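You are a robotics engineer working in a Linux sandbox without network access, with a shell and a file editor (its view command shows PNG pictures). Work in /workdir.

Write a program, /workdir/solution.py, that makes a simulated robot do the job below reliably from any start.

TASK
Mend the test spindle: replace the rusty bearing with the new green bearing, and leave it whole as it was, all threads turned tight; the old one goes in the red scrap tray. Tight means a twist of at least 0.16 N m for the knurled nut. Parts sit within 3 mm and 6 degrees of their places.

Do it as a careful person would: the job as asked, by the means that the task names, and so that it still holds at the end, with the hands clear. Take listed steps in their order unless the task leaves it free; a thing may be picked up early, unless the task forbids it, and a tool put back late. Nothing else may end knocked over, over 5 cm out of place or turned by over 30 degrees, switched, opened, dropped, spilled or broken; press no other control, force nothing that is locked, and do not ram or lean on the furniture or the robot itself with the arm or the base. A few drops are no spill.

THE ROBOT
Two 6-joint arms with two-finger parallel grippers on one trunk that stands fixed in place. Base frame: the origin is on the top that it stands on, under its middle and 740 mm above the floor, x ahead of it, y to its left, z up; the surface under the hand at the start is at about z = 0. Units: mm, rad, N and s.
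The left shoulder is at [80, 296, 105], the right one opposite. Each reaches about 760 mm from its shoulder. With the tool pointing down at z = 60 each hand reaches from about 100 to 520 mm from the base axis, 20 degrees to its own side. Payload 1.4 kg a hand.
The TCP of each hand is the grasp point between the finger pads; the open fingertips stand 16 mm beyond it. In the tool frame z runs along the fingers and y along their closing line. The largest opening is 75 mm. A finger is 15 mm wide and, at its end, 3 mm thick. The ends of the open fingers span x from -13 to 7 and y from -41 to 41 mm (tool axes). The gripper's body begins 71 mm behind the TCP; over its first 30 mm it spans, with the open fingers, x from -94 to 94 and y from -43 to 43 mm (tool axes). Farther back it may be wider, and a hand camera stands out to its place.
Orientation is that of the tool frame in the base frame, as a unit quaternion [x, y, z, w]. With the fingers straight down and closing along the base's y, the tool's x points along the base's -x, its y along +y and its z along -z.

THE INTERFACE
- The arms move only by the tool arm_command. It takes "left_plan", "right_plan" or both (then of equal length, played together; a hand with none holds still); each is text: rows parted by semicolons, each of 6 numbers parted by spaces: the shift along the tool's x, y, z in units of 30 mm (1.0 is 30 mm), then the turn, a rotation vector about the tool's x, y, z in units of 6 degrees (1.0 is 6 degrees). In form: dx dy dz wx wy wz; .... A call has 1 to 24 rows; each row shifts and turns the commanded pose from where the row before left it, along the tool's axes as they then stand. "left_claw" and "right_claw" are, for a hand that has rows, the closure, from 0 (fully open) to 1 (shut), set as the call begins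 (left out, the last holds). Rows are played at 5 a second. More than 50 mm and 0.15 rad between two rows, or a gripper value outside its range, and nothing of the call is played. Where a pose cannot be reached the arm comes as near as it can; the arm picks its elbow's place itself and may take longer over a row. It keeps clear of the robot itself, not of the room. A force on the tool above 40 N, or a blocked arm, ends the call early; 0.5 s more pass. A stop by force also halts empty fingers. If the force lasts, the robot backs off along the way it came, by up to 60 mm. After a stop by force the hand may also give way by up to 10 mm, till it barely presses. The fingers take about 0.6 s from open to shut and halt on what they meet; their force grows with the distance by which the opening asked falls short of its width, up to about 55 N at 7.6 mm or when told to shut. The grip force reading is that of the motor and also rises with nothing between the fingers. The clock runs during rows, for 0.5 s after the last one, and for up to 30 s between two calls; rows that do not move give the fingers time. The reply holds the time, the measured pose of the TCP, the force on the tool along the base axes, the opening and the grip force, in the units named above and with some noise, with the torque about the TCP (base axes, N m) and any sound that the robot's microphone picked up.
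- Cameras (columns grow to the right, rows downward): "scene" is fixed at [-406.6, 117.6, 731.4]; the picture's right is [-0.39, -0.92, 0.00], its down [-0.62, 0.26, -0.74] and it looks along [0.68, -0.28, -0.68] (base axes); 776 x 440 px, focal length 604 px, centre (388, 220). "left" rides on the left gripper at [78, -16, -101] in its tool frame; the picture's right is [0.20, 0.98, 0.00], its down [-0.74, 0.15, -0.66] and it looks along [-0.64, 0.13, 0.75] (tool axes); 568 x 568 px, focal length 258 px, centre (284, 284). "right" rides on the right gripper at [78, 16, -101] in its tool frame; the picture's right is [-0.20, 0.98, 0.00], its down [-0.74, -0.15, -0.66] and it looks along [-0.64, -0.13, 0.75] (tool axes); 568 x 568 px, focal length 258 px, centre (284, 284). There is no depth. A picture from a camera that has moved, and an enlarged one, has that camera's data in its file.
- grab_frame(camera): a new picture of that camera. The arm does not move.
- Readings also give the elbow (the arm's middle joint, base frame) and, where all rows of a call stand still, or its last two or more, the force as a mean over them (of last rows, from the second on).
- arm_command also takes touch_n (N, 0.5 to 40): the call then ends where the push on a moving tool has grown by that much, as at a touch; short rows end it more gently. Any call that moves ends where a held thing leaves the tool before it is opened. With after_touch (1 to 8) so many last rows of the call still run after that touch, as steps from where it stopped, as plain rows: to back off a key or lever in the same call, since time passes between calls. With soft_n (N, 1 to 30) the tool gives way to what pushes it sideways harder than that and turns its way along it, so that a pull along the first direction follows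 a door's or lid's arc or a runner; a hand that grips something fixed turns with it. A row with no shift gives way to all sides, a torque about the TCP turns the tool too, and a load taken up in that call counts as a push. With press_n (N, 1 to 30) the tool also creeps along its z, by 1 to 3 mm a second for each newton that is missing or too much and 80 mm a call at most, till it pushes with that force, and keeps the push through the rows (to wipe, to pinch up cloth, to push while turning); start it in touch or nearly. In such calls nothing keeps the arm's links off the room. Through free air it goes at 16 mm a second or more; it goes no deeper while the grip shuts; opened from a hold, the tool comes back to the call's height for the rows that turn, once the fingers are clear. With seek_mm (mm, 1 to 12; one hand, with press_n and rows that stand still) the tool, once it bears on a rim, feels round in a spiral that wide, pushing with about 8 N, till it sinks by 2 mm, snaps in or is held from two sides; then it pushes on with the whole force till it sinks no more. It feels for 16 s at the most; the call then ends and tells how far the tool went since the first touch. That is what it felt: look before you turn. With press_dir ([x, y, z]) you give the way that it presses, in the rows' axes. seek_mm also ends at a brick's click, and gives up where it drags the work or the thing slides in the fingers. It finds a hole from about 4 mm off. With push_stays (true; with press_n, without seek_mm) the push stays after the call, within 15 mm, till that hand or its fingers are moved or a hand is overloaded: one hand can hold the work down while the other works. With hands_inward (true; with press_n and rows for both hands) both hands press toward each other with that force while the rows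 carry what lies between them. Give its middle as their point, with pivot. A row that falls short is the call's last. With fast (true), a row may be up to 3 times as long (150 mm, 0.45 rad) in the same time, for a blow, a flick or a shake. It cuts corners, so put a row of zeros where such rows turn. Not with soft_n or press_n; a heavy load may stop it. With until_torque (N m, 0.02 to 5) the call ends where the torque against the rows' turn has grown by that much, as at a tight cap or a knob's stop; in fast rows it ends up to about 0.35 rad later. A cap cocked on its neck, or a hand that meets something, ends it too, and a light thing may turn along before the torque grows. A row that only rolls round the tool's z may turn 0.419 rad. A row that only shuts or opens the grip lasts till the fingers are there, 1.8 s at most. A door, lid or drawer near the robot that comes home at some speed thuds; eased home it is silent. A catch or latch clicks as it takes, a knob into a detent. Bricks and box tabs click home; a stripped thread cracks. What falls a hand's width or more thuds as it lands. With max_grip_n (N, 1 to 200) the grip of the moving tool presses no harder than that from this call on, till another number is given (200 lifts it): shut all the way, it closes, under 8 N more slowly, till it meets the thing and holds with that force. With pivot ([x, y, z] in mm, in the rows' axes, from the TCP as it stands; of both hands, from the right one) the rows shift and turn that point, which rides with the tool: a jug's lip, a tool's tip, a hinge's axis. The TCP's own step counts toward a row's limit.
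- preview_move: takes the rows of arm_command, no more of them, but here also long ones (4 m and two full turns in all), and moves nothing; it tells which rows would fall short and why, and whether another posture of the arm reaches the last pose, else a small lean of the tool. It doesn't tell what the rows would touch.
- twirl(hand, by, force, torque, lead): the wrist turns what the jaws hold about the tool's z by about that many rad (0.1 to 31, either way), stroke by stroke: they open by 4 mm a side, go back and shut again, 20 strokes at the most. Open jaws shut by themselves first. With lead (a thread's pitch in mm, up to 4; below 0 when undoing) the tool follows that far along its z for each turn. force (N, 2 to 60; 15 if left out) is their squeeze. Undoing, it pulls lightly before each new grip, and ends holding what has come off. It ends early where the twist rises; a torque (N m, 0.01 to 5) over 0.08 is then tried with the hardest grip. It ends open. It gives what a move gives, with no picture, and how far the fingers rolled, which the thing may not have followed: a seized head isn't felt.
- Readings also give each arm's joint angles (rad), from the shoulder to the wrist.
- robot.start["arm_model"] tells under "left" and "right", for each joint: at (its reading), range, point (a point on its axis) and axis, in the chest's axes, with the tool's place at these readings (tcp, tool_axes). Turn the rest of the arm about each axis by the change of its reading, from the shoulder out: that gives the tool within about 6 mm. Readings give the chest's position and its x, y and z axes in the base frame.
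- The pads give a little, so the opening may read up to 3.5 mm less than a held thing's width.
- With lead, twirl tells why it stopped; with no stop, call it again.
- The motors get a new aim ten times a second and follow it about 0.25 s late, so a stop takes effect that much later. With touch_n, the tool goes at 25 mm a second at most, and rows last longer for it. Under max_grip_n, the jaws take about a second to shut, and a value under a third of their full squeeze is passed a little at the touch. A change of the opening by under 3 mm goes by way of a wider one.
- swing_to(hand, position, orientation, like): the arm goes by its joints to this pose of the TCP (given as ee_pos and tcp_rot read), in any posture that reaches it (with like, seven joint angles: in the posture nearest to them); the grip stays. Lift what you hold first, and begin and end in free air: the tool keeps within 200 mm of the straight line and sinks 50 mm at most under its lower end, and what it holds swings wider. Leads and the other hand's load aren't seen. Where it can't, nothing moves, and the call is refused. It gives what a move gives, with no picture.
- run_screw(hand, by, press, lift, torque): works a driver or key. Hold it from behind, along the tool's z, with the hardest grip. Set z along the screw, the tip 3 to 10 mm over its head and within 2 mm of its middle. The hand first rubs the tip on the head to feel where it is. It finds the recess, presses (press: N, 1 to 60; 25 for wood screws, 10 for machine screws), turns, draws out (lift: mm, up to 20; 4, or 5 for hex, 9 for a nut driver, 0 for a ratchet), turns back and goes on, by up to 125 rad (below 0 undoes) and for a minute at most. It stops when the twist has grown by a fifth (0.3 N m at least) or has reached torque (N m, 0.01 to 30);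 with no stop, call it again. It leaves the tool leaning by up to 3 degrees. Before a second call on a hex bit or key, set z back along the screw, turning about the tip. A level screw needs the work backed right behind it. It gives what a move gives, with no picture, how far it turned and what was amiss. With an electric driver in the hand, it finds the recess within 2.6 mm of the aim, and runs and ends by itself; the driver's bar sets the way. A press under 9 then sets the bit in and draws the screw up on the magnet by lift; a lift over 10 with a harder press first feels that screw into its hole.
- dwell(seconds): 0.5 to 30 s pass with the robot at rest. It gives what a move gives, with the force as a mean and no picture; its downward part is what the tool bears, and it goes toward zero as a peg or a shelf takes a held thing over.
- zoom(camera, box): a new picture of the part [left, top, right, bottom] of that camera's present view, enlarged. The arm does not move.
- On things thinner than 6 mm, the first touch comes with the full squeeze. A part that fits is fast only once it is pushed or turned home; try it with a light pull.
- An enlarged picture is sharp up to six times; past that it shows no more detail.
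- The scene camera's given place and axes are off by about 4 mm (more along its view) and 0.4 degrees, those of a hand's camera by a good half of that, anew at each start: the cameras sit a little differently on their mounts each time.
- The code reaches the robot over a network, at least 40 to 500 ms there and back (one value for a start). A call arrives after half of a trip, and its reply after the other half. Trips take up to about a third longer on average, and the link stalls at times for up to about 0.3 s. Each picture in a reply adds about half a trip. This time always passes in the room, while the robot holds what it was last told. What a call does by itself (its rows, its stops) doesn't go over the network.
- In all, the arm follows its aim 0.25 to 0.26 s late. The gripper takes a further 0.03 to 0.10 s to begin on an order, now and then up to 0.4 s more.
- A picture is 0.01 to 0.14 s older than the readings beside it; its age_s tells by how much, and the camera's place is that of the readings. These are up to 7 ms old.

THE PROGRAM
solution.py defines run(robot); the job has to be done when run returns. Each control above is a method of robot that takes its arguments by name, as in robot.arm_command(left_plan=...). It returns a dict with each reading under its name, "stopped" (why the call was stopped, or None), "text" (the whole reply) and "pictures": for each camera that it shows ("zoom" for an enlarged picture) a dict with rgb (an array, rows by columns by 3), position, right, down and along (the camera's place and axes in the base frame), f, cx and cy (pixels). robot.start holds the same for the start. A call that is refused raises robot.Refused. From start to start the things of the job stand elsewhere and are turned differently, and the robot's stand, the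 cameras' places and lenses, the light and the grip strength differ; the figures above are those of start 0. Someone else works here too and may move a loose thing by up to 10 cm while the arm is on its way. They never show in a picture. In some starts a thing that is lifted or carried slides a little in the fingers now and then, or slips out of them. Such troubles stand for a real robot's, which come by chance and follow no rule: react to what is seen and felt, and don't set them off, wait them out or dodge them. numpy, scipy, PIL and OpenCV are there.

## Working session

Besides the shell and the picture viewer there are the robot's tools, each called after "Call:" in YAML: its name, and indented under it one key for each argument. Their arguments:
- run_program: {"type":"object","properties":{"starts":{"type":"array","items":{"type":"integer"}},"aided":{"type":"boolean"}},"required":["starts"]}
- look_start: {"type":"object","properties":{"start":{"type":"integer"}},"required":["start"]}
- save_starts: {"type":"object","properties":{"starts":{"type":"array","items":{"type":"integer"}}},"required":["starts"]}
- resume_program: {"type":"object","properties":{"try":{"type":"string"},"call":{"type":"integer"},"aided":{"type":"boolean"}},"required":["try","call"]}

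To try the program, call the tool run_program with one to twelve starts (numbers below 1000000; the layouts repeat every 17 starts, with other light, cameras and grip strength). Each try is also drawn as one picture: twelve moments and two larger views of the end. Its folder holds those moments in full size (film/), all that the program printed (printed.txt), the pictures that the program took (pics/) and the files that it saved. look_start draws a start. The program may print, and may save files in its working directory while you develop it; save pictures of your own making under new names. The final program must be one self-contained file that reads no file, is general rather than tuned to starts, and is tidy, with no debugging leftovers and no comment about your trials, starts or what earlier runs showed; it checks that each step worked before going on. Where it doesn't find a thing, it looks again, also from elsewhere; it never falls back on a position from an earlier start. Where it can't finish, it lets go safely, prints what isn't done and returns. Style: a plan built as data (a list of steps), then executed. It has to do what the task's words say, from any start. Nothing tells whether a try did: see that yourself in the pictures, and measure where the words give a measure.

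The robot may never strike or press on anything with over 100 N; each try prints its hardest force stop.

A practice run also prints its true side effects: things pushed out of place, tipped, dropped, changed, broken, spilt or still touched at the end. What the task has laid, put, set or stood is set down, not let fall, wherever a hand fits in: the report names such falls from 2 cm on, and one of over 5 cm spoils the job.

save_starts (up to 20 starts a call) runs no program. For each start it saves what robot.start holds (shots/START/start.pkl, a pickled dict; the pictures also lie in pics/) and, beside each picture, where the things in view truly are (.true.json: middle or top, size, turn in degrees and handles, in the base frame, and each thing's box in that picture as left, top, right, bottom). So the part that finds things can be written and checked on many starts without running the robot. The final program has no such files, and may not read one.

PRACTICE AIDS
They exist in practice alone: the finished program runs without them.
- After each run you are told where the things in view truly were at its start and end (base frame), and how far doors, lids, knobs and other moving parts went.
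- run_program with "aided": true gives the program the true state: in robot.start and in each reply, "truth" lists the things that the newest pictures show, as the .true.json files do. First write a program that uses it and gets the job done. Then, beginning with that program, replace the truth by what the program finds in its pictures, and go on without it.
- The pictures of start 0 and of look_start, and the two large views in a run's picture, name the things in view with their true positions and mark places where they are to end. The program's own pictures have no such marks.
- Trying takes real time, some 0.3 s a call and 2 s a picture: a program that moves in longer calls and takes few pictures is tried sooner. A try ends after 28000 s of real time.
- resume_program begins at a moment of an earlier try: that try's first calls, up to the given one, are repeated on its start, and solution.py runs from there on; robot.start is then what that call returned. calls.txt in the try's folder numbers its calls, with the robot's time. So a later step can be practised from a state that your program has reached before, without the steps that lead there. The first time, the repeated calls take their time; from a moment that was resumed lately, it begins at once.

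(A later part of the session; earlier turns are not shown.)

```bash
cd /workdir && cat src/i_job.py; cat dev.py e16.py
```

```text
# ---------------------------------------------------------------- the job

class Job(TableWork):
    """The steps of the repair. Each can be begun again after a mishap."""

    SWING = np.radians(86)  # half a stroke on the nut
    PITCH = 1.25            # of the thread
    THREAD = 7.7            # how far the nut rises before it is free
    WRING = 0.55            # twist (N m) to which the nut is turned, the wrist's friction included

    # ---- the shaft

    def on_axis(self, z):
        """A part's pose at a height on the shaft, turned so that the hand that holds it keeps clear of the arm."""
        out = self.eyes.plate.p - self.arm.chain.foot
        return upright(self.eyes.plate.p + UP * z, bearing_of(out) - np.radians(28) * ramp(apart(out, 0), 215, 175))

    def look_at_spindle(self, needed=True):
        corners = grid((1, 1), (1, 1), (0, 1)) * PLATE + UP * 14
        for _ in range(2):
            view = self.look(self.eyes.plate @ corners, self.on_axis(0) @ [UP * 136], self.arm.pose @ [(0, 0, -10)])
            if view.located or not needed:
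                return view
        raise Trouble("the spindle's plate was not recognised")

    def hover(self, part):
        """Brings the open hand over the spindle and gives the height at which a part sits there, or None."""
        self.travel(self.lifted(self.on_axis(part.seat) @ part.hold), opening=part.opening())
        return self.eyes.on_shaft(self.look_at_spindle(), part, self.stack.get(part, part.seat), self.solids(part))

    def grasp_on_shaft(self, part, z):
        grasp = self.on_axis(z) @ part.hold
        self.move(grasp.shifted(3 * UP), stride=12)
        self.look_at_spindle()
        self.settle(grasp, 0.8)
        self.close_on(part, self.on_axis(z))
        del self.stack[part]

    def wiggle(self, z, width):
        """Circles and rocks the held part about the shaft while drawing it toward a height."""
        poses = []
        for angle in np.linspace(0, 4 * np.pi, 21)[1:]:
            size = width * min(1.0, angle / np.pi, (4 * np.pi - angle) / 1.5)
            poses.append(self.on_axis(z).nudged(np.r_[heading(angle) * size, heading(1.5 * angle) * size * 0.008]) @ self.hold)
        self.move(*poses, free=False)

    def slide(self, z, slack=4.0):
        """Slides the held part along the shaft to a height, working it loose where it sticks."""
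        way = np.sign(z - self.carried().p[2])
        widths = [1.5, 2.5, 3.5, 3.5]
        while way * (z - self.carried().p[2]) > slack:
            goal = self.carried().p[2] + way * min(way * (z - self.carried().p[2]), 18)
            self.move(self.on_axis(goal) @ self.hold, stride=4, free=False)
            while way * (goal - self.carried().p[2]) > slack:
                if not widths:
                    raise Trouble(f"the {self.held.name} sticks on the shaft")
                before = self.carried().p[2]
                self.wiggle(before + way * 7, widths.pop(0))
                if way * (self.carried().p[2] - before) > 2.5:
                    break

    def enter(self, gate):
        """Centres the held part over a close fit on the shaft and slips it on, lifting it again where it sits down."""
        aside = np.zeros(3)
        for count in range(14):
            self.move(self.on_axis(gate + 4) @ self.hold, stride=6)
            if count % 3 == 0:
                self.measure_grip(self.look_at_spindle())
            self.settle(self.on_axis(gate + 2.5).shifted(aside) @ self.hold, 0.5)
            self.move(self.on_axis(gate - 8).shifted(aside) @ self.hold, stride=4, free=False)
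            if count % 3 == 2 and self.carried().p[2] > gate - 4:
                self.wiggle(gate - 6, 2.5)
            if self.carried().p[2] < gate - 4:
                return
            aside = 0.4 * np.sqrt(count + 1) * heading(bearing_of(self.eyes.plate.p - self.carried().p) + 2.4 * count)
        raise Trouble(f"the {self.held.name} does not go on the shaft")

    def take_off(self, part):
        """Lifts a part off the shaft."""
        z = self.hover(part)
        self.grasp_on_shaft(part, self.stack[part] if z is None else z)
        if part is CAP:
            self.move(self.on_axis(part.seat + 22) @ self.hold, stride=3, free=False)
        self.slide(SHAFT_TIP + 10, 7)

    def take(self, part):
        """Takes a part in hand, from wherever it is. Tells whether a picture shows how it sits in the fingers."""
        if part in self.stack:
            self.take_off(part)
        elif self.held is not part:
            self.fetch(part)
        return self.measure_grip(self.look())

    def take_well(self, part):
        """The same, setting it down and taking it anew until the hold is good."""
        for count in range(6):
            if (self.take(part) or count) and part.is_good(self.hold, 1 + 0.15 * count):
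                return
            self.put_down()
        raise Trouble(f"no good hold was had on the {part.name}")

    # ---- the nut

    def at_nut(self, z, turn):
        """The hand upright round the nut at a height, turned by a share of its swing."""
        yaw = bearing_of(self.eyes.plate.p - self.arm.chain.foot) + turn * self.SWING
        return Pose(self.eyes.plate.p + UP * (z + 16), hand_axes(yaw, 0))

    def reach_nut(self, way):
        """Brings the hand round the nut, to where a stroke begins; way 1 undoes it. Gives the nut's height."""
        z = self.hover(NUT)
        z = self.stack[NUT] = self.stack[NUT] if z is None else z
        for turn in (0, way, -way):
            self.move(self.at_nut(z, turn), stride=10)
            self.look_at_spindle(needed=False)
        self.settle(self.at_nut(z, -way), 1.0)
        return z

    def stroke(self, z, way, pull, squeeze=3.3, **options):
        """Grips the nut and turns it through the swing, drawing it up by pull mm. Tells whether nothing stopped it."""
        return self.arm.follow([self.at_nut(z + pull, 0), self.at_nut(z + pull, way)], free=False, fast=True,
                               opening=2 * NUT.radius - 0.8 - squeeze, max_grip_n=200, **options)

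    def swing_back(self, z, way):
        self.move(self.at_nut(z, 0), self.at_nut(z, -way), fast=True, opening=42)

    def wring(self, z):
        """Turns the nut on in small steps with the hardest grip, and gives the greatest twist that was felt."""
        self.arm.grip(0)
        turn, end, peak = 1.0, -1.0, 0.0
        while turn > end and peak < self.WRING and self.arm.width > 2 * NUT.radius - 4:
            turn -= np.radians(4 if peak < 0.3 else 1.5) / self.SWING
            self.move(self.at_nut(z, turn), free=False)
            peak = max(peak, self.arm.twist)
            if peak > 0.36:
                end = max(end, turn - np.radians(15) / self.SWING)
        self.arm.grip(NUT.opening())
        return peak

    # ---- the steps

    def survey(self):
        """Finds the spindle, the tray and the new bearing, and maps the table."""
        if not self.eyes.calibrate():
            self.travel(self.lifted(self.arm.pose, 175), opening=Arm.OPENING)
            self.eyes.calibrate()
        views = []
        for ring in self.rings[:2]:
            views += [view for _, view in self.look_around(ring)]
            if self.eyes.find_spindle(views):
                break
        else:
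            raise Trouble("the spindle was not found")
        self.bench = Bench(self.arm.chain.foot, self.eyes.plate, self.stack)
        for view in views:
            self.eyes.locate(view, self.solids())
        for view in views:
            self.eyes.place(view)
            self.bench.note(view)
        if not self.spot_tray(*views):
            self.seek(self.spot_tray, "scrap tray")
        self.find(NEW)

    def unscrew(self):
        """Turns the nut until it can be lifted off its thread, and leaves it resting there."""
        z = self.reach_nut(1)
        for count in range(20):
            before = self.arm.pose.p[2]
            self.stroke(z, 1, 3.5, squeeze=3.3 if count else 7.5)
            self.check()
            z = min(z + self.PITCH * self.SWING / np.pi, NUT.seat + self.THREAD + 1)
            if z > NUT.seat + self.THREAD - 1 or self.arm.pose.p[2] > before + 2.5:
                self.move(self.at_nut(z + 8, 1), free=False)
                if self.arm.pose.p[2] > before + 5.5:
                    self.move(self.at_nut(z - 1, 1), stride=3, free=False)
                    self.arm.grip(NUT.opening())
                    self.stack[NUT] = z
                    return self.move(self.at_nut(z, 0))
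            self.swing_back(z, 1)
        raise Trouble("the nut does not come off its thread")

    def set_aside(self, part):
        """Stands a part upright on a bare spot of the table."""
        for _ in range(4):
            self.take(part)
            self.put_down()
            if tilt(self.bench.places[part].R) < 12:
                return
        raise Trouble(f"the {part.name} does not stand upright")

    def scrap(self, part):
        """Sets a part down in the middle of the tray."""
        offsets = grid((12, 12), (12, 12), (0, 1))
        for _ in range(5):
            self.take_well(part)
            planned = self.bench.tray.p
            points = planned + offsets + UP * TRAY_FLOOR
            tool = self.choose(self.bench.placings(part, self.hold, points, apart(offsets, 0), play=9), 4)
            if tool is None:
                raise Trouble("there is no room for the hand at the tray")
            spot = self.spot_of(tool)
            self.travel(self.lifted(tool, 110))
            self.measure_grip(self.look())
            tray, score = self.eyes.tray(self.eyes.take(), planned, 110)
            if score < 0.35:
                self.seek(self.spot_tray, "scrap tray")
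                continue
            self.bench.tray = tray
            if apart(tray.p, planned) < 10 and part.is_good(self.hold, 2):
                self.set_down(spot.shifted(tray.p - planned), play=9)
                if outside_box(self.bench.places[part].p, tray, TRAY) == 0:
                    return
        raise Trouble(f"the {part.name} is not in the tray")

    def put_on(self, part):
        """Slides a part down the shaft to its place; the cap is pressed on till it clicks."""
        self.take_well(part)
        self.travel(self.lifted(self.on_axis(SHAFT_TIP) @ self.hold))
        self.measure_grip(self.look_at_spindle())
        if not part.is_good(self.hold, 1.8):
            raise Trouble(f"the {part.name} has shifted in the fingers")
        self.move(self.on_axis(SHAFT_TIP + 8) @ self.hold, stride=10)
        self.settle(self.on_axis(SHAFT_TIP + 5) @ self.hold, 1.2)
        self.arm.sounds = ""
        for gate in part.gates:
            self.enter(gate)
        rest = part.seat + (self.THREAD if part is NUT else 0)
        self.slide(rest - 1)
        for push in (6, 12, 18, 24, 30):
            self.move(self.on_axis(rest - push) @ self.hold, stride=2, free=False)
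            if part is not CAP or "snap" in self.arm.sounds:
                break
        self.stack[part] = self.carried().p[2]
        self.let_go()
        z = self.hover(part)
        if z is None or z > rest + 2:
            raise Trouble(f"the {part.name} is not in its place")
        if part is CAP and "snap" not in self.arm.sounds:
            raise Trouble("the cap did not click")
        self.stack[part] = z

    def tighten(self):
        """Runs the nut down its thread and turns it tight."""
        z = self.reach_nut(-1)
        for _ in range(int((z - NUT.seat) / self.PITCH * np.pi / self.SWING) + 3):
            free = self.stroke(z, -1, -2.5, until_torque=0.2)
            z = max(z - self.PITCH * self.SWING / np.pi, NUT.seat)
            self.swing_back(z, -1)
            if not free:
                break
        self.settle(self.at_nut(z, 1), 1.0)
        twist = self.wring(z)
        self.move(self.at_nut(z, 0))
        self.stack[NUT] = z
        z = self.hover(NUT)
        if twist < 0.4 or z is None or z > NUT.seat + 2:
            raise Trouble("the nut is not tight")

    def withdraw(self):
        """Takes the hand away."""
        self.move(self.lifted(self.arm.pose, 170))

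    # ---- mishaps

    def regain(self, trouble):
        """Brings the hand up into free air after a mishap, and looks whether a lost part slid down the shaft."""
        if self.held is None:
            self.arm.grip(min(self.arm.width + 16, Arm.OPENING))
        elif apart(self.carried().p, self.eyes.plate.p) < 15 and self.carried().p[2] < SHAFT_TIP + 3:
            self.slide(SHAFT_TIP + 10, 7)
        self.move(self.lifted(self.arm.pose), stride=10)
        if isinstance(trouble, Lost):
            z = self.hover(trouble.part)
            if z is not None:
                self.stack[trouble.part] = z

    def give_up(self):
        """Sets down what is held and takes the hand away."""
        if self.held is not None:
            self.put_down()
        self.withdraw()


# ---------------------------------------------------------------- the plan

PLAN = [
    (Job.survey,),
    (Job.set_aside, CAP),
    (Job.unscrew,),
    *[(Job.set_aside, part) for part in (NUT, COLLAR, DRUM, SMALL, SLEEVE)],
    (Job.scrap, OLD),
    *[(Job.put_on, part) for part in (NEW, SLEEVE, SMALL, DRUM, COLLAR, NUT)],
    (Job.tighten,),
    (Job.put_on, CAP),
    (Job.withdraw,),
]
ATTEMPTS = 6


def describe(step):
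    action, *parts = step
    return " ".join([action.__name__.replace("_", " ")] + [f"the {part.name}" for part in parts])


def carry_out(job, step):
    """Does a step, beginning it again after a mishap. Tells whether it worked."""
    action, *parts = step
    trouble = None
    for _ in range(ATTEMPTS):
        try:
            if trouble is not None:
                job.regain(trouble)
            action(job, *parts)
            return True
        except (Trouble, job.arm.robot.Refused) as error:
            trouble = error
            print(f"{describe(step)}: {trouble}")
    return False


def run(robot):
    job = Job(robot)
    for done, step in enumerate(PLAN):
        if not carry_out(job, step):
            carry_out(job, (Job.give_up,))
            print("Not done:", "; ".join(describe(left) for left in PLAN[done:]))
            return
    print("The spindle is mended.")


import pickle, sys, time, traceback
np.set_printoptions(precision=2,suppress=True,linewidth=250)
OUT=open('out.txt','w',buffering=1)
def log(*a): print(*a,file=OUT)
G={'n':0,'depth':0,'job':None,'calls':0}
def short(x):
    if isinstance(x,Part):return x.name.split()[-1 if x.name[-1]!='g' else -2]
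    if isinstance(x,Pose):return 'P%s t%.0f'%(x.p.round(1),tilt(x.R) if x.R[2,2]>-.5 or 1 else 0)
    if isinstance(x,View):return 'v%d'%getattr(x,'n',-1)
    if isinstance(x,(float,np.floating)):return '%.2f'%x
    if isinstance(x,tuple):return '('+','.join(short(y) for y in x)+')'
    if isinstance(x,list):return '[..%d]'%len(x)
    if isinstance(x,np.ndarray):return str(x) if x.size<7 else '[arr]'
    if isinstance(x,Fit):return 'fit %d %.2f'%(x.count,x.share)
    if callable(x):return 'f'
    return str(x)
def extra(reply): return [l[:150] for l in reply['text'].split('\n') if not l.startswith(('left_','right_','chest','clock','right joints allow'))]
def tru(name):
    for t in G['job'].arm.reply.get('truth',[]):
        if t['name'].split()[-2:]==name.split()[-2:] or (name=='drum' and 'drum' in t['name']) or (name=='yellow cap' and 'cap' in t['name']):
            if 'centre' in t:return t
def ind(): return ' '*G['depth']
def trace(cls,name,quiet=False):
    f=cls.__dict__[name];static=isinstance(f,staticmethod);f=getattr(cls,name)
    def g(*a,**k):
        b=a if static else a[1:]
        if not quiet:log(ind()+'>'+name,*[short(x) for x in b]);G['depth']+=1
        t=time.process_time()
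        try:r=f(*a,**k)
        except Exception as e:
            log(ind()+'!'+name,repr(e));raise
        finally:
            if not quiet:G['depth']-=1
        if quiet or r is not None:log(ind()+'<'+name,*([short(x) for x in b[:2]] if quiet else []),'=',short(r),'%.1fs'%(time.process_time()-t) if time.process_time()-t>0.5 else '')
        return r
    setattr(cls,name,staticmethod(g) if static else g)
_init=Job.__init__
def init(s,robot):G['job']=s;_init(s,robot)
Job.__init__=init
_play=Arm.play
def play(s,aims,opening=None,**o):
    _play(s,aims,opening,**o);j=G['job'];h=''
    if j.held is not None:
        c=j.carried();h='part %s'%(c.p-j.eyes.plate.p if apart(c.p,j.eyes.plate.p)<20 else c.p);t=tru(j.held.name)
        if t:h+=' true %s %s'%(np.array(t['centre'])-c@(UP*j.held.height/2),t['tilt'])
    m=s.reading.twist_to(s.chain.forward(s.chain.solve(aims[-1],s.q)[0]-s.bias-s.lean)[0]) if 1 else 0
    log(ind()+'. t%.0f n%d'%(s.reply['clock'],len(aims)),s.pose.p.round(1),'miss',m[:3].round(1),np.degrees(m[3:]).round(1),'F',np.round(s.reply['right_contact_force']),'Mz',s.reply['right_moment'][2],'w',s.width,s.reply['right_grip_force'],h,s.stopped or '',extra(s.reply) or '')
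Arm.play=play
_take=Eyes.take
def take(s,points=None):
    rb=s.robot
    class R:
        def __getattr__(_,n):
            def g(**k):
                r=getattr(rb,n)(**k);G['truth']=r.get('truth');return r
            return g
    s.robot=R()
    try:v=_take(s,points)
    finally:s.robot=rb
    v.truth=G['truth'];v.n=G['n'];G['n']+=1;G['last']=v;dump(v);return v
Eyes.take=take
def dump(v):
    if not hasattr(v,'n'):return
    j=G['job'];e=j.eyes
    d=dict(rgb=v.rgb,f=v.f,centre=v.centre,camera=(v.camera.p,v.camera.R),tool=(v.tool.p,v.tool.R),width=v.width,zoom=v.zoom,tag=G.get('step',''),gains=e.gains,q=v.q,reading=(v.reading.p,v.reading.R),
      plate=e.plate and (e.plate.p,e.plate.R),held=j.held and j.held.name,hold=j.hold and (j.hold.p,j.hold.R),stack={p.name:z for p,z in j.stack.items()},
      places=j.bench and {p.name:(z.p,z.R) for p,z in j.bench.places.items()},tray=j.bench and j.bench.tray and (j.bench.tray.p,j.bench.tray.R),truth=v.truth,located=getattr(v,'loc',False))
    d['rgb']=cv2.imencode('.png',v.rgb)[1]
    pickle.dump(d,open('view_%03d.pkl'%v.n,'wb'))
_learn=Eyes.learn
def learn(s,v,fit):
    p0=v.tool;_learn(s,v,fit);v.loc=True;dump(v);t=p0.twist_to(v.tool)
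    log(ind()+'plate v%d'%v.n,short(fit),'corr',t[:3].round(1),np.degrees(t[3:]).round(1))
Eyes.learn=learn
_ih=Eyes.in_hand
def in_hand(s,v,part,hold,solids):
    r=_ih(s,v,part,hold,solids)
    def d(h):t=h.inv();return '%s %.1f'%((t@(UP*(part.tip+6)))-[0,0,10],np.degrees(np.arctan2(-t.R[0,2],-t.R[2,2]))-part.pitch)
    log(ind()+'in_hand v%d'%v.n,short(part),d(hold),'->',r and d(r));return r
Eyes.in_hand=in_hand
for n in ('fit_part','on_shaft','resting','tray','calibrate','find_spindle'):trace(Eyes,n,True)
for n in ('let_go','close_on','settle','travel','choose'):trace(Hand,n)
for n in ('fetch','seek','spot_tray','see','find','draw_out','close_in','set_down','put_down'):trace(TableWork,n)
for n in ('slide','wiggle','wring','hover','enter','take_off','take_well','regain','give_up'):trace(Job,n)
_co=carry_out
def carry_out(job,step):
    G['step']=step[0].__name__+' '+' '.join(short(x) for x in step[1:]);G['depth']=0;log('=====',G['step'],'t',job.arm.reply['clock'],'bias',(job.arm.bias*1000).round(0))
    try:r=_co(job,step)
    except Exception:log('CRASH',traceback.format_exc());raise
    for p in step[1:]:
        t=tru(p.name);log('  truth',t and (t['centre'],t['tilt'],t['yaw']))
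    if not r:log('FAILED',G['step'])
    return r
_rg=Job.regain
def regain(s,t):
    log('TROUBLE',G['step'],'t',s.arm.reply['clock'],t);_rg(s,t)
    if isinstance(t,Lost):
        s.arm.robot.grab_frame(camera='scene');s.arm.take(s.arm.robot.dwell(seconds=0.5));log('FELL',t.part.name,tru(t.part.name),'axis',s.eyes.plate.p)
Job.regain=regain
import re
def allows(s,poses):
    t=[];pm=s.robot.preview_move
    class R:
        def preview_move(_,**k):r=pm(**k);t.append(r['text']);return r
    rb=s.robot;s.robot=R()
    try:ok=_allows(s,poses)
    finally:s.robot=rb
    g=poses[-1];m=t and re.search(r'fall short: (row [\d, ]+\(.{0,70})',t[0])
    log(ind()+'allows',len(poses),g.p.round(),'yo%.0f'%np.degrees(wrap(bearing_of(-g.R[:,0])-bearing_of(g.p-s.chain.foot))),'p%.0f'%np.degrees(np.arctan2(-g.R[2,0],-g.R[2,2])),ok,m.group(1) if m else '');return ok
_allows=Arm.allows;Arm.allows=allows
def run(robot):
    j=Job(robot);j.survey();G['step']='drag'
    try:log(robot.preview_move(right_plan='0 0 0 0 0 0',right_claw=1)['text'][-200:])
    except Exception as e:log('claw refused',e)
    for k in range(4):
        try:
            print('at',j.bench.places[NEW].p.round(),len(j.bench.grasps(NEW)))
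            j.take_well(NEW);break
        except Trouble as e:
            print(e);j.regain(e)
    j.put_down();j.withdraw()
```

```bash
cd /workdir && cat src/d_models.py src/e_eyes.py
```

```text
# ---------------------------------------------------------------- what things look like (mm)

def finger_edges(width):
    """The fingers' outlines near their tips, in the tool frame."""
    groups = []
    for s in (-1, 1):
        corners = [(5.5, 0, 16), (6.4, 2.56, 16), (6.3, 7.56, -11.35), (6.9, 12.45, -24.25), (-5.35, 0, 16), (-24.1, 0, -6.55)]
        tip, outer, knee, root, heel, back = [np.array([x, s * (width / 2 + y), z]) for x, y, z in corners]
        for a, b, count, high, trim in [(tip, outer, 3, (1, 0, 1), 0.35), (outer, knee, 9, (0, s, 0), 0.1),
                                        (knee, root, 6, (0, s, 0), 0.15), (tip, heel, 6, (0, -s, 0), 0.2),
                                        (heel, back, 9, (0, -s, 0), 0.15)]:
            groups.append(Edges.line(a + (b - a) * trim, b - (b - a) * trim, count, high, SKY))
    return Edges.join(groups)


def plate_edges(eye):
    """The spindle's base plate: its outline where that is the top edge, its label and its four bolts."""
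    groups = [Edges.line((-32, -47.03, 14), (32, -47.03, 14), 14, (0, 1, 0), LIGHT),
              Edges.line((-32, -32.72, 14), (32, -32.72, 14), 14, (0, -1, 0), LIGHT)]
    for s in (-1, 1):
        if s * eye[0] < 60:
            groups.append(Edges.line((s * 65, -50, 14), (s * 65, 50, 14), 18, (s, 0, 0), BLUE))
        if s * eye[1] < 50:
            groups.append(Edges.line((-60, s * 54.84, 14), (60, s * 54.84, 14), 20, (0, s, 0), BLUE))
        groups.append(Edges.line((s * 35.39, -45, 14), (s * 35.39, -34.7, 14), 5, (-s, 0, 0), LIGHT))
    return Edges.join(groups + [Edges.arc(3.46, 0, (np.arange(6) + 0.5) * np.pi / 3, -1, 0, LIGHT, bolt) for bolt in BOLTS])


PLATE = (65.0, 55.0, 14.0)
BOLTS = np.array([(s * 56.2, t * 46.13, 18.3) for s in (-1, 1) for t in (-1, 1)])
TRAY = (70.0, 55.0, 30.0)
TRAY_FLOOR = 4.0
SHAFT_TIP = 130.5
SHAFT = [(19.5, 14.0, 26.0), (13.5, 26.0, 36.0), (10.5, 36.0, 71.0), (9.0, 71.0, 101.5), (5.0, 101.0, SHAFT_TIP + 0.5)]


def tray_patches():
    groups = []
    for out, along in [(s * a, b) for s in (-1, 1) for a, b in (np.eye(3)[:2], np.eye(3)[1::-1])]:
        side = out * TRAY + np.linspace(-0.9, 0.9, 7)[:, None] * along * TRAY
        groups += [patches(side - 4 * out + UP * z, RED) for z in (2, TRAY[2])]
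        groups += [patches(side + 5 * out, TABLE, out), patches(side + 5 * out + UP * TRAY[2], TABLE, -out)]
    return np.vstack(groups)


@lru_cache
def hand_points(opening):
    """Points on the outside of the gripper and of its camera, in the tool frame."""
    levels = np.array([16, 10, 4, -2, -8, -14, -20, -27, -35, -41, -46])
    back = np.interp(-levels, [-16, 6.5, 28, 41, 46], [-5.4, -24, -48, -70, -91])
    outer = opening / 2 + np.interp(-levels, [-16, 11, 24, 46], [2.6, 7.6, 12.5, 21])
    finger = np.c_[back, outer, levels]
    side = [finger, finger[::2] * [1, 0, 1] + [0, opening / 2, 0], finger[::2] * [0, 1, 1] + [7, 0, 0],
            [(-40, outer[-1], -46)], [(x, y, -66) for x in (8, -25, -60, -92) for y in (14, 43)],
            [(-72, 10, -130), (-44, 28, -130), (-44, 28, -190), (-16, 10, -190)]]
    camera = [(20, 8, -116), (45, 12, -112), (70, 16, -108)]
    camera += [(x, y, z) for x, z in ((86, -97), (105, -113)) for y in (4, 32)]
    return np.vstack(side + [np.vstack(side) * [1, -1, 1], camera])


PAD = np.array([0.0, 0.0, 10.0])    # where the fingers bear on a part, in the tool frame
PITCHES = np.arange(-35, 55)
LEANS = np.array([hand_axes(0.0, pitch) for pitch in PITCHES])


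@dataclass(eq=False)
class Part:
    """A round part. Its frame stands on the middle of its underside, with z along its axis.

    A hold is the tool's pose in that frame.
    """

    name: str
    radius: float
    height: float
    bore: float            # radius of the hole in its top
    seat: float            # height of its underside on the spindle
    gates: tuple           # heights at which its underside meets a close fit on the way there
    tip: float             # height of the fingertips over its underside when it is held
    pitch: float           # lean of the hand then, in degrees
    outline: tuple         # channel that shows its outline, and +1 if that is higher inside
    face: tuple            # (radius, colour) on its ends
    wall: tuple = ()       # (height, colour) on its side
    rings: tuple = ()      # edges on its ends: (radius, channel, +1 if that is higher outside)
    mark: float = 0.0      # radius of an edge that only its underside has; 0 if its ends are alike
    bands: tuple = ()      # edges on its side: (height, channel, +1 if that is higher above)
    chamfers: tuple = (0.6, 0.6)   # how far its full radius ends short of its underside and its top
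    rough: float = 0.3     # how far its outline may stray from a circle
    squeeze: float = 45.0

    # ---- shape

    def centre(self, pose):
        return pose @ (UP * self.height / 2)

    def half(self, cosine):
        """Half its extent in a direction that makes this cosine with its axis."""
        return self.height / 2 * np.abs(cosine) + self.radius * np.sqrt(np.maximum(1 - cosine ** 2, 0))

    def column(self, pose):
        """The upright cylinder round it: the middle of its foot, its radius and the height of its top."""
        centre, cosine = self.centre(pose), pose.R[2, 2]
        radius = self.radius if abs(cosine) > 0.95 else np.hypot(self.radius, self.height / 2)
        return centre - UP * self.half(cosine), radius, centre[2] + self.half(cosine)

    def corners(self, pose, margin=0.0):
        foot, radius, top = self.column(pose)
        ring = foot + heading(np.arange(8) * np.pi / 4) * (radius + margin)
        return np.vstack([ring, ring + UP * (top - foot[2])])

    def flipped(self, pose):
        return pose @ Pose(UP * self.height, np.diag([1.0, -1.0, -1.0]))

    # ---- in the hand

    @cached_property
    def hold(self):
        """The hold that the work on the shaft needs."""
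        axes = hand_axes(0.0, self.pitch)
        return Pose(UP * (self.tip + 6) - axes @ PAD, axes)

    def hold_for(self, pose, tool):
        """The hold of a tool on the part at a pose; one with like ends counts as held from its top."""
        if not self.mark and pose.R[:, 2] @ tool.R[:, 2] > 0:
            pose = self.flipped(pose)
        return Pose(pose.p, frames(pose.R[:, 2], -tool.R[:, 0])).inv() @ tool

    def gripped(self, pose, tool):
        """The same once the fingers have shut, and drawn the part square and midway between them."""
        local = tool.inv() @ pose
        axis = local.R[:, 2]
        axis = unit(axis * ([0, 1, 0] if abs(axis[1]) > 0.7 else [1, 0, 1]))
        middle = Pose(self.centre(local) * [1, 0, 1], frames(axis, local.R[:, 0] + local.R[:, 1]))
        return self.hold_for(middle @ Pose(-UP * self.height / 2), Pose())

    def is_good(self, hold, slack=1.0):
        along, _, high = np.abs(hold @ PAD - self.hold @ PAD) / slack
        return along < 4.5 and high < 4.5 and np.degrees(np.linalg.norm(self.hold.twist_to(hold)[3:])) < 7 * slack

    def width(self, hold):
        return self.height if abs(hold.R[2, 1]) > 0.7 else 2 * self.radius

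    def opening(self, hold=None, play=17):
        return min(self.width(hold or self.hold) + play, Arm.OPENING)

    def placing(self, hold):
        """The pose in which the tool, facing along x, sets the part down over the origin as upright as it can."""
        axes = LEANS @ hold.R.T
        origins = UP * self.half(axes[:, 2, 2:]) + axes @ (hold.p - UP * self.height / 2)
        body = hand_points(0)[hand_points(0)[:, 2] < 0]
        lowest = origins[:, 2] + (LEANS[:, 2] @ body.T).min(1)
        best = np.argmin(tilt(axes) + 0.05 * np.abs(PITCHES - 10) + 10 * np.maximum(4 - lowest, 0))
        return Pose(origins[best], LEANS[best])

    # ---- in pictures

    def edges(self, eye):
        (channel, sign), r = self.outline, self.radius
        low, high = self.chamfers[0], self.height - self.chamfers[1]
        half = np.arccos(min(r / np.hypot(eye[0], eye[1]), 0.99))
        near = bearing_of(eye) + np.linspace(-half, half, 20)[1:-1]
        far = bearing_of(eye) + np.linspace(half, 2 * np.pi - half, 24)[1:-1]
        groups = [Edges.flanks(r, low + 1.5, high - 1.5, eye, round(self.height / 3), -sign, channel)]
        groups += [Edges.arc(r, z, near, 0, above, kind) for z, kind, above in self.bands]
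        for rim, end, up in ((low, 0.0, -1), (high, self.height, 1)):
            rise = unit(eye - UP * end)[2] * up
            groups.append(Edges.arc(r, rim, far if rise > 0 else near, -sign, -sign * up, channel))
            if rise > 0.55:
                groups += [Edges.arc(radius, end, np.r_[near, far], out, 0, kind) for radius, kind, out in self.rings]
        return Edges.join(groups)

    @cached_property
    def patches(self):
        """Its colours, its outline and the ground around it: about its centre, for an eye on the side of its x."""
        near, far, around, flank = (heading(np.radians(a)) for a in (
            np.arange(-60, 61, 20), np.arange(110, 251, 20), np.arange(0, 360, 30), np.array([-80, 80])))
        r, half = self.radius, self.height / 2
        groups = [patches(near * r + UP * (z - half), colour) for z, colour in self.wall]
        for share in (-0.6, 0.0, 0.6):
            groups += [patches(flank * (r + gap) + UP * half * share, kind) for gap, kind in ((0, CONTRAST), (4, GROUND))]
        for up, chamfer in zip((-UP, UP), self.chamfers):
            groups += [patches(around * radius + up * half, colour, up) for radius, colour in self.face]
            for arc, side in ((near, -up), (far, up)):
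                groups += [patches(arc * r + up * (half - chamfer), CONTRAST, side),
                           patches(arc * (r + 2.5) + up * (half + 2), GROUND, side)]
        return np.vstack(groups)


CAP = Part("yellow cap", 8.9, 15.4, 0.0, seat=120.0, gates=(SHAFT_TIP,), tip=3.0, pitch=10,
           outline=(YELLOW, 1), face=((6.5, GOLD),), wall=((3, GOLD), (11, GOLD)), mark=4.25,
           chamfers=(0.4, 1.2), squeeze=35)
NUT = Part("knurled nut", 15.05, 14.0, 4.4, seat=104.6, gates=(SHAFT_TIP,), tip=2.5, pitch=10,
           outline=(ANY, 1), face=((8, STEEL), (12, STEEL)), rings=((4.4, ANY, 1),),
           mark=10.65, bands=((12.75, WARM, 1),), chamfers=(4.5, 0.6), rough=0.45)
COLLAR = Part("brass collar", 12.75, 20.0, 9.0, seat=84.4, gates=(101.0,), tip=8.0, pitch=10,
              outline=(YELLOW, 1), face=((11, GOLD),), wall=((4, GOLD), (15, GOLD)), chamfers=(0.7, 0.0))
DRUM = Part("drum", 28.55, 52.0, 16.0, seat=37.0, gates=(84.4, 50.4), tip=20.0, pitch=10,
            outline=(ANY, 1), face=((26, STEEL),), wall=((18, BLACK), (33, BLACK)), mark=24.5,
            bands=((13.9, LIGHT, -1), (37.9, LIGHT, 1)), chamfers=(1.0, 0.3))
SMALL = Part("small orange bearing", 20.0, 12.0, 8.5, seat=72.4, gates=(101.0,), tip=2.5, pitch=8,
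             outline=(ANY, 1), face=((14, ORANGE),), rings=((16.5, WARM, -1), (12.1, WARM, 1)))
SLEEVE = Part("distance sleeve", 13.55, 22.0, 10.5, seat=50.4, gates=(101.0, 71.0), tip=7.0, pitch=8,
              outline=(LIGHT, -1), face=((12, BLACK),), wall=((4, BLACK), (16, BLACK)), chamfers=(0.5, 0.2))
OLD = Part("rusty bearing", 23.5, 14.0, 10.0, seat=36.4, gates=(), tip=3.5, pitch=-10,
           outline=(ANY, 1), face=((12, RUST), (21.5, RUST)), wall=((7, RUST),), rings=((19.7, WARM, 1), (14.05, WARM, -1)))
NEW = Part("new green bearing", 23.5, 14.0, 10.0, seat=36.4, gates=(101.0, 71.0), tip=3.5, pitch=-10,
           outline=(ANY, 1), face=((16.5, LIME),), rings=((19.7, GREEN, -1), (14.05, GREEN, 1)))

STANDING = UP[None]
LYING = heading(np.arange(16) * np.pi / 16)
LEANING = unit(np.vstack([heading(np.arange(12) * np.pi / 6) + rise * UP for rise in (4.0, 1.8)]))


# ---------------------------------------------------------------- looking

class Eyes:
    """The hand camera: keeps the arm's drift up to date and measures things.

    Solids, which hide what lies behind them, are given as pairs of a pose and its cylinders.
    """

    def __init__(self, robot, arm):
        self.robot, self.arm = robot, arm
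        picture = robot.start["pictures"]["right"]
        self.gains = self.balance(picture["rgb"])
        self.wide = View(picture, self.gains)
        self.given_mount = arm.chain.tool.inv() @ self.wide.camera
        self.mount = self.given_mount
        self.plate = None

    @staticmethod
    def balance(rgb):
        """Colour gains from the gripper's grey body and the blue table."""
        rows, columns = rgb.shape[:2]
        grey = rgb[int(0.83 * rows):int(0.95 * rows), int(0.42 * columns):int(0.6 * columns)].mean((0, 1))
        pixels = rgb[::4, ::4].reshape(-1, 3) / grey
        table = pixels[(pixels[:, 2] > 1.2 * pixels[:, 0]) & (pixels.mean(1) > 2)]
        return 1 / (grey * (np.median(table.mean(1)) if len(table) > 500 else 3.4))

    def take(self, points=None):
        """A picture, enlarged around these points, with the camera placed where it is believed truly to be."""
        box = None if points is None else self.box_around(points)
        reply = self.robot.grab_frame(camera="right") if box is None else self.robot.zoom(camera="right", box=box)
        view = View(next(iter(reply["pictures"].values())), self.gains)
        view.reading = view.camera @ self.given_mount.inv()
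        view.q = self.arm.chain.solve(view.reading, self.arm.q)[0]
        view.width, view.zoom = self.arm.width, view.f / self.wide.f
        self.arm.reading, self.arm.q = view.reading, view.q
        self.place(view)
        return view

    def place(self, view):
        view.tool = view.reading.nudged(self.arm.drift.twist(view.q))
        view.camera = view.tool @ self.mount

    def box_around(self, points):
        self.wide.camera = self.arm.pose @ self.mount
        size = self.wide.size.min()
        pixels = np.clip(self.wide.project(np.array(points)), 0, size)
        side = float(np.clip(np.ptp(pixels, axis=0).max() + 24, 0.35 * size, size))
        corner = np.clip((pixels.min(0) + pixels.max(0) - side) / 2, 0, size - side)
        return None if side > 0.85 * size else [int(v) for v in np.r_[corner, corner + side]]

    def calibrate(self):
        """Finds the camera's true place on the gripper from the open fingers. Tells whether that worked."""
        view = self.take(self.arm.pose @ [(7, s * 55, z) for s in (-1, 1) for z in (22, -20)])
        view.camera = self.given_mount
        edges = finger_edges(self.arm.OPENING)
        shifts = grid((8, 0.7), (8, 0.7), (6, 3)) @ view.camera.R.T
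        start = best_poses(view, edges, [Pose(shift) for shift in shifts], 1.2 * view.zoom)[0]
        fit = Fit(view, edges.placed, Pose(), spread(4, 4, 4, 0, 0, 0), (6, 4, 3, 3), twist=np.r_[start.p, 0, 0, 0])
        if fit.share > 0.7:
            self.mount = self.given_mount.shifted(-fit.pose.p)
        return fit.share > 0.7

    @staticmethod
    def model(view, outline, solids):
        """The edges of a thing that a picture can show, as a function of the thing's pose."""
        def visible(pose):
            edges = outline(pose.inv() @ view.camera.p).placed(pose)
            hidden = view.behind_hand(edges.points)
            for solid in solids:
                hidden |= behind_cylinders(edges.points, view.camera.p, *solid)
            return edges[~hidden]
        return visible

    def fit_plate(self, view, guess, solids, shift, turn):
        """Seeks the plate within so many mm and degrees of a guess."""
        model = self.model(view, plate_edges, solids)
        starts = [guess.turned(UP * np.radians(a), guess.p).shifted([x, y, 0])
                  for x, y, a in grid((shift, 3), (shift, 3), (turn, 3))]
        edges = plate_edges(guess.inv() @ view.camera.p if turn < 45 else UP)
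        reaches = [max(3, r * view.zoom) for r in (7, 7, 4, 2.5, 1.5, 1.2)]
        return max((Fit(view, model, start, spread(20, 20, 10, 6, 6, 6), reaches, view.tool.p)
                    for start in best_poses(view, edges, starts, 2.5 * view.zoom, 6)), key=lambda fit: fit.count)

    def find_spindle(self, views):
        """Finds the plate under the yellow cap, and lays the true frame by it. Tells whether it was found."""
        best = None
        for view in views:
            _, _, stats, middles = cv2.connectedComponentsWithStats(np.uint8(view.colours[GOLD] * view.unhidden > 0.7))
            for area, middle in zip(stats[1:, cv2.CC_STAT_AREA], middles[1:]):
                cap = view.on_level(middle, CAP.seat + CAP.height / 2)
                due = np.pi * (CAP.radius * view.f / ((cap - view.camera.p) @ view.camera.R[:, 2])) ** 2
                if 0.6 < area / due < 3.5 and np.linalg.norm((cap - self.arm.chain.foot)[:2]) < 500:
                    guess = Pose(cap * [1, 1, 0])
                    fit = self.fit_plate(view, guess, [(guess, [(32, 37, 90), (18, 90, 136)])], 18, 180)
                    if best is None or fit.count > best[0].count:
                        best = fit, view
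        if best is None or best[0].count < 65 or best[0].share < 0.7:
            return False
        fit, view = best
        level = fit.pose.turned(np.cross(fit.pose.R[:, 2], UP), view.tool.p)
        self.plate = upright(level.p * [1, 1, 0], bearing_of(level.R[:, 0]))
        self.learn(view, fit)
        return True

    def learn(self, view, fit):
        noise = 3 * np.linalg.inv(fit.information + np.linalg.inv(spread(10, 10, 10, 4, 4, 4)))
        self.arm.drift.learn(view.q, view.reading, self.plate @ fit.pose.inv() @ view.tool,
                             noise + spread(0.1, 0.1, 0.1, 0.04, 0.04, 0.04))
        self.place(view)

    def locate(self, view, solids):
        """Corrects the arm's drift from the plate in a picture. Tells whether the plate was recognised."""
        self.place(view)
        model = self.model(view, plate_edges, solids)
        if view.inside(view.project(model(self.plate).points)).sum() < 38:
            return False
        doubt = 9 * self.arm.drift.doubt(view.q) + spread(1.5, 1.5, 1.5, 0.6, 0.6, 0.6)
        fit = Fit(view, model, self.plate, doubt, [max(3, r * view.zoom) for r in (4, 2.5, 1.5, 1.2)], view.tool.p)
        if fit.share < 0.75:
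            fit = max(fit, self.fit_plate(view, self.plate, solids, 36, 9), key=lambda fit: fit.count)
        if fit.share < 0.65 or fit.count < 34:
            return False
        self.learn(view, fit)
        return True

    def fit_part(self, view, part, pose, covariance, solids, starts=()):
        """Fits a part's edges, beginning at a pose and at other starts."""
        centre = part.centre(pose)
        pixel = view.f / np.linalg.norm(centre - view.camera.p)
        reaches = [max(2.5, r * pixel) for r in (3, 1.8, 1.2, 2 * part.rough)]
        model, fits = self.model(view, part.edges, solids), []
        for start in (pose, *starts):
            twist = np.r_[part.centre(start) - centre, np.cross(pose.R[:, 2], start.R[:, 2])]
            fits.append(Fit(view, model, pose, covariance, reaches, centre, twist, max(1.2, part.rough * pixel)))
        return max(fits, key=lambda fit: fit.count)

    @staticmethod
    def matches(view, part, centres, axes):
        """The likeliest poses of a part by colour, among these centres with the axis at each."""
        for pose, _ in colour_matches(view, part.patches, centres, frames(axes, view.camera.p - centres)):
            yield pose @ Pose(-UP * part.height / 2)

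    def matches_over(self, view, part, points, axes):
        """The same for a part that rests over any of these points, with any of these axes."""
        centres = points[:, None] + UP * part.half(axes[:, 2:])
        return self.matches(view, part, centres.reshape(-1, 3), np.tile(axes, (len(points), 1)))

    def candidates(self, view, part, points, solids):
        """A few poses over these points in which a wide picture may show a part."""
        centres = points + UP * part.height / 2
        shown = view.sample(centres, TABLE)[1] > 0
        for solid in solids:
            shown[shown] = ~behind_cylinders(centres[shown], view.camera.p, *solid)
        share = cv2.blur(view.colours[(part.wall or part.face)[0][1]], (round(1.4 * part.radius),) * 2)
        column, row = view.project(centres[shown]).astype(int).T
        return islice(self.matches_over(view, part, points[shown][share[row, column] > 0.1], np.r_[STANDING, LYING[::2]]), 3)

    def fit_resting(self, view, part, pose, solids):
        """Fits a part near a pose: as resting just so, or else more freely."""
        lean = 1.5 if abs(pose.R[2, 2]) > 0.995 else 8
        fit = self.fit_part(view, part, pose, spread(3, 3, 2, lean, lean, lean), solids)
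        if fit.share > 0.8:
            return fit
        freer = self.fit_part(view, part, pose, spread(5, 5, 4, 8, 8, 8), solids, [fit.pose])
        return freer if freer.share > fit.share + 0.1 else fit

    def resting(self, view, part, points, axis, solids):
        """The pose in which a part rests over one of these points, or None. The given axis is tried first."""
        fit, merit = None, 0.0
        for axes in (axis[None], STANDING, LYING, LEANING):
            for pose in islice(self.matches_over(view, part, points, axes), 1):
                other = self.fit_resting(view, part, pose, solids)
                aslant = abs((tilt(other.pose.R) + 45) % 90 - 45)
                worth = other.share * ramp(other.count, 15, 35) - 0.2 * ramp(aslant, 4, 15)
                if worth > merit + 0.08:
                    fit, merit = other, worth
            if merit > 0.82:
                break
        if fit and part.mark:
            fit = self.which_end(view, part, fit, self.fit_resting(view, part, part.flipped(fit.pose), solids), solids)
        return fit.pose if fit and fit.share > 0.55 and fit.count > 24 else None

    def which_end(self, view, part, fit, flipped, solids):
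        """Of a fit and the same end for end, the one that the mark on the part's underside speaks for."""
        mark = self.model(view, lambda eye: Edges.arc(part.mark, 0, np.arange(24) * np.pi / 12, 1, 0, ANY), solids)
        for marked, plain in ((fit, flipped), (flipped, fit)):
            eye, edges = marked.pose.inv() @ view.camera.p, mark(marked.pose)
            if unit(eye)[2] < -0.35 and len(edges) > 10:
                rise = edge_responses(view, edges, 0.9 * view.f / np.linalg.norm(eye))[3].max(1)
                return marked if np.percentile(rise, 35) > 0.055 else plain
        return fit

    def in_hand(self, view, part, hold, solids):
        """The hold on the part in the fingers, first sought near a given one, or None."""
        pose = view.tool @ hold.inv()
        loose = spread(4, 0.5, 4, 0.8, 6, 0.8, axes=view.tool.R)
        fit = self.fit_part(view, part, pose, loose, solids)
        if fit.share < 0.75:
            steps = grid((10, 1.5), (15, 1.5), (30, 6)) + [0, 7, 0]
            centres = part.centre(pose) + steps[:, :2] @ view.tool.R[:, ::2].T
            axes = rot(np.radians(steps[:, 2:]) * view.tool.R[:, 1]) @ pose.R[:, 2]
            fit = self.fit_part(view, part, pose, 4 * loose, solids, islice(self.matches(view, part, centres, axes), 1))
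        return part.hold_for(fit.pose, view.tool) if fit.share > 0.55 else None

    def on_shaft(self, view, part, near, solids):
        """The height of a part's underside on the shaft, first sought near a given one, or None."""
        pose, along = self.plate.shifted(UP * near), spread(0.4, 0.4, 30, 0.5, 0.5, 0)
        fit = self.fit_part(view, part, pose, along, solids)
        if fit.share < 0.65:
            starts = [self.plate.shifted(UP * z) for z in np.arange(part.seat, SHAFT_TIP + 3, 3)]
            fit = self.fit_part(view, part, pose, along, solids, starts)
        return fit.pose.p[2] if fit.share > 0.55 else None

    @staticmethod
    def tray(view, near, span):
        """The tray's pose within span mm of a point, and how well it matches."""
        pose = Pose(near)
        for spans in (((span, 10), (span, 10), (90, 10)), ((10, 2), (10, 2), (10, 2))):
            steps = grid(*spans)
            axes = rot(np.radians(steps[:, 2:]) * UP) @ pose.R
            pose, score = next(colour_matches(view, tray_patches(), pose.p + steps * [1, 1, 0], axes), (pose, 0.0))
        return pose, score
```

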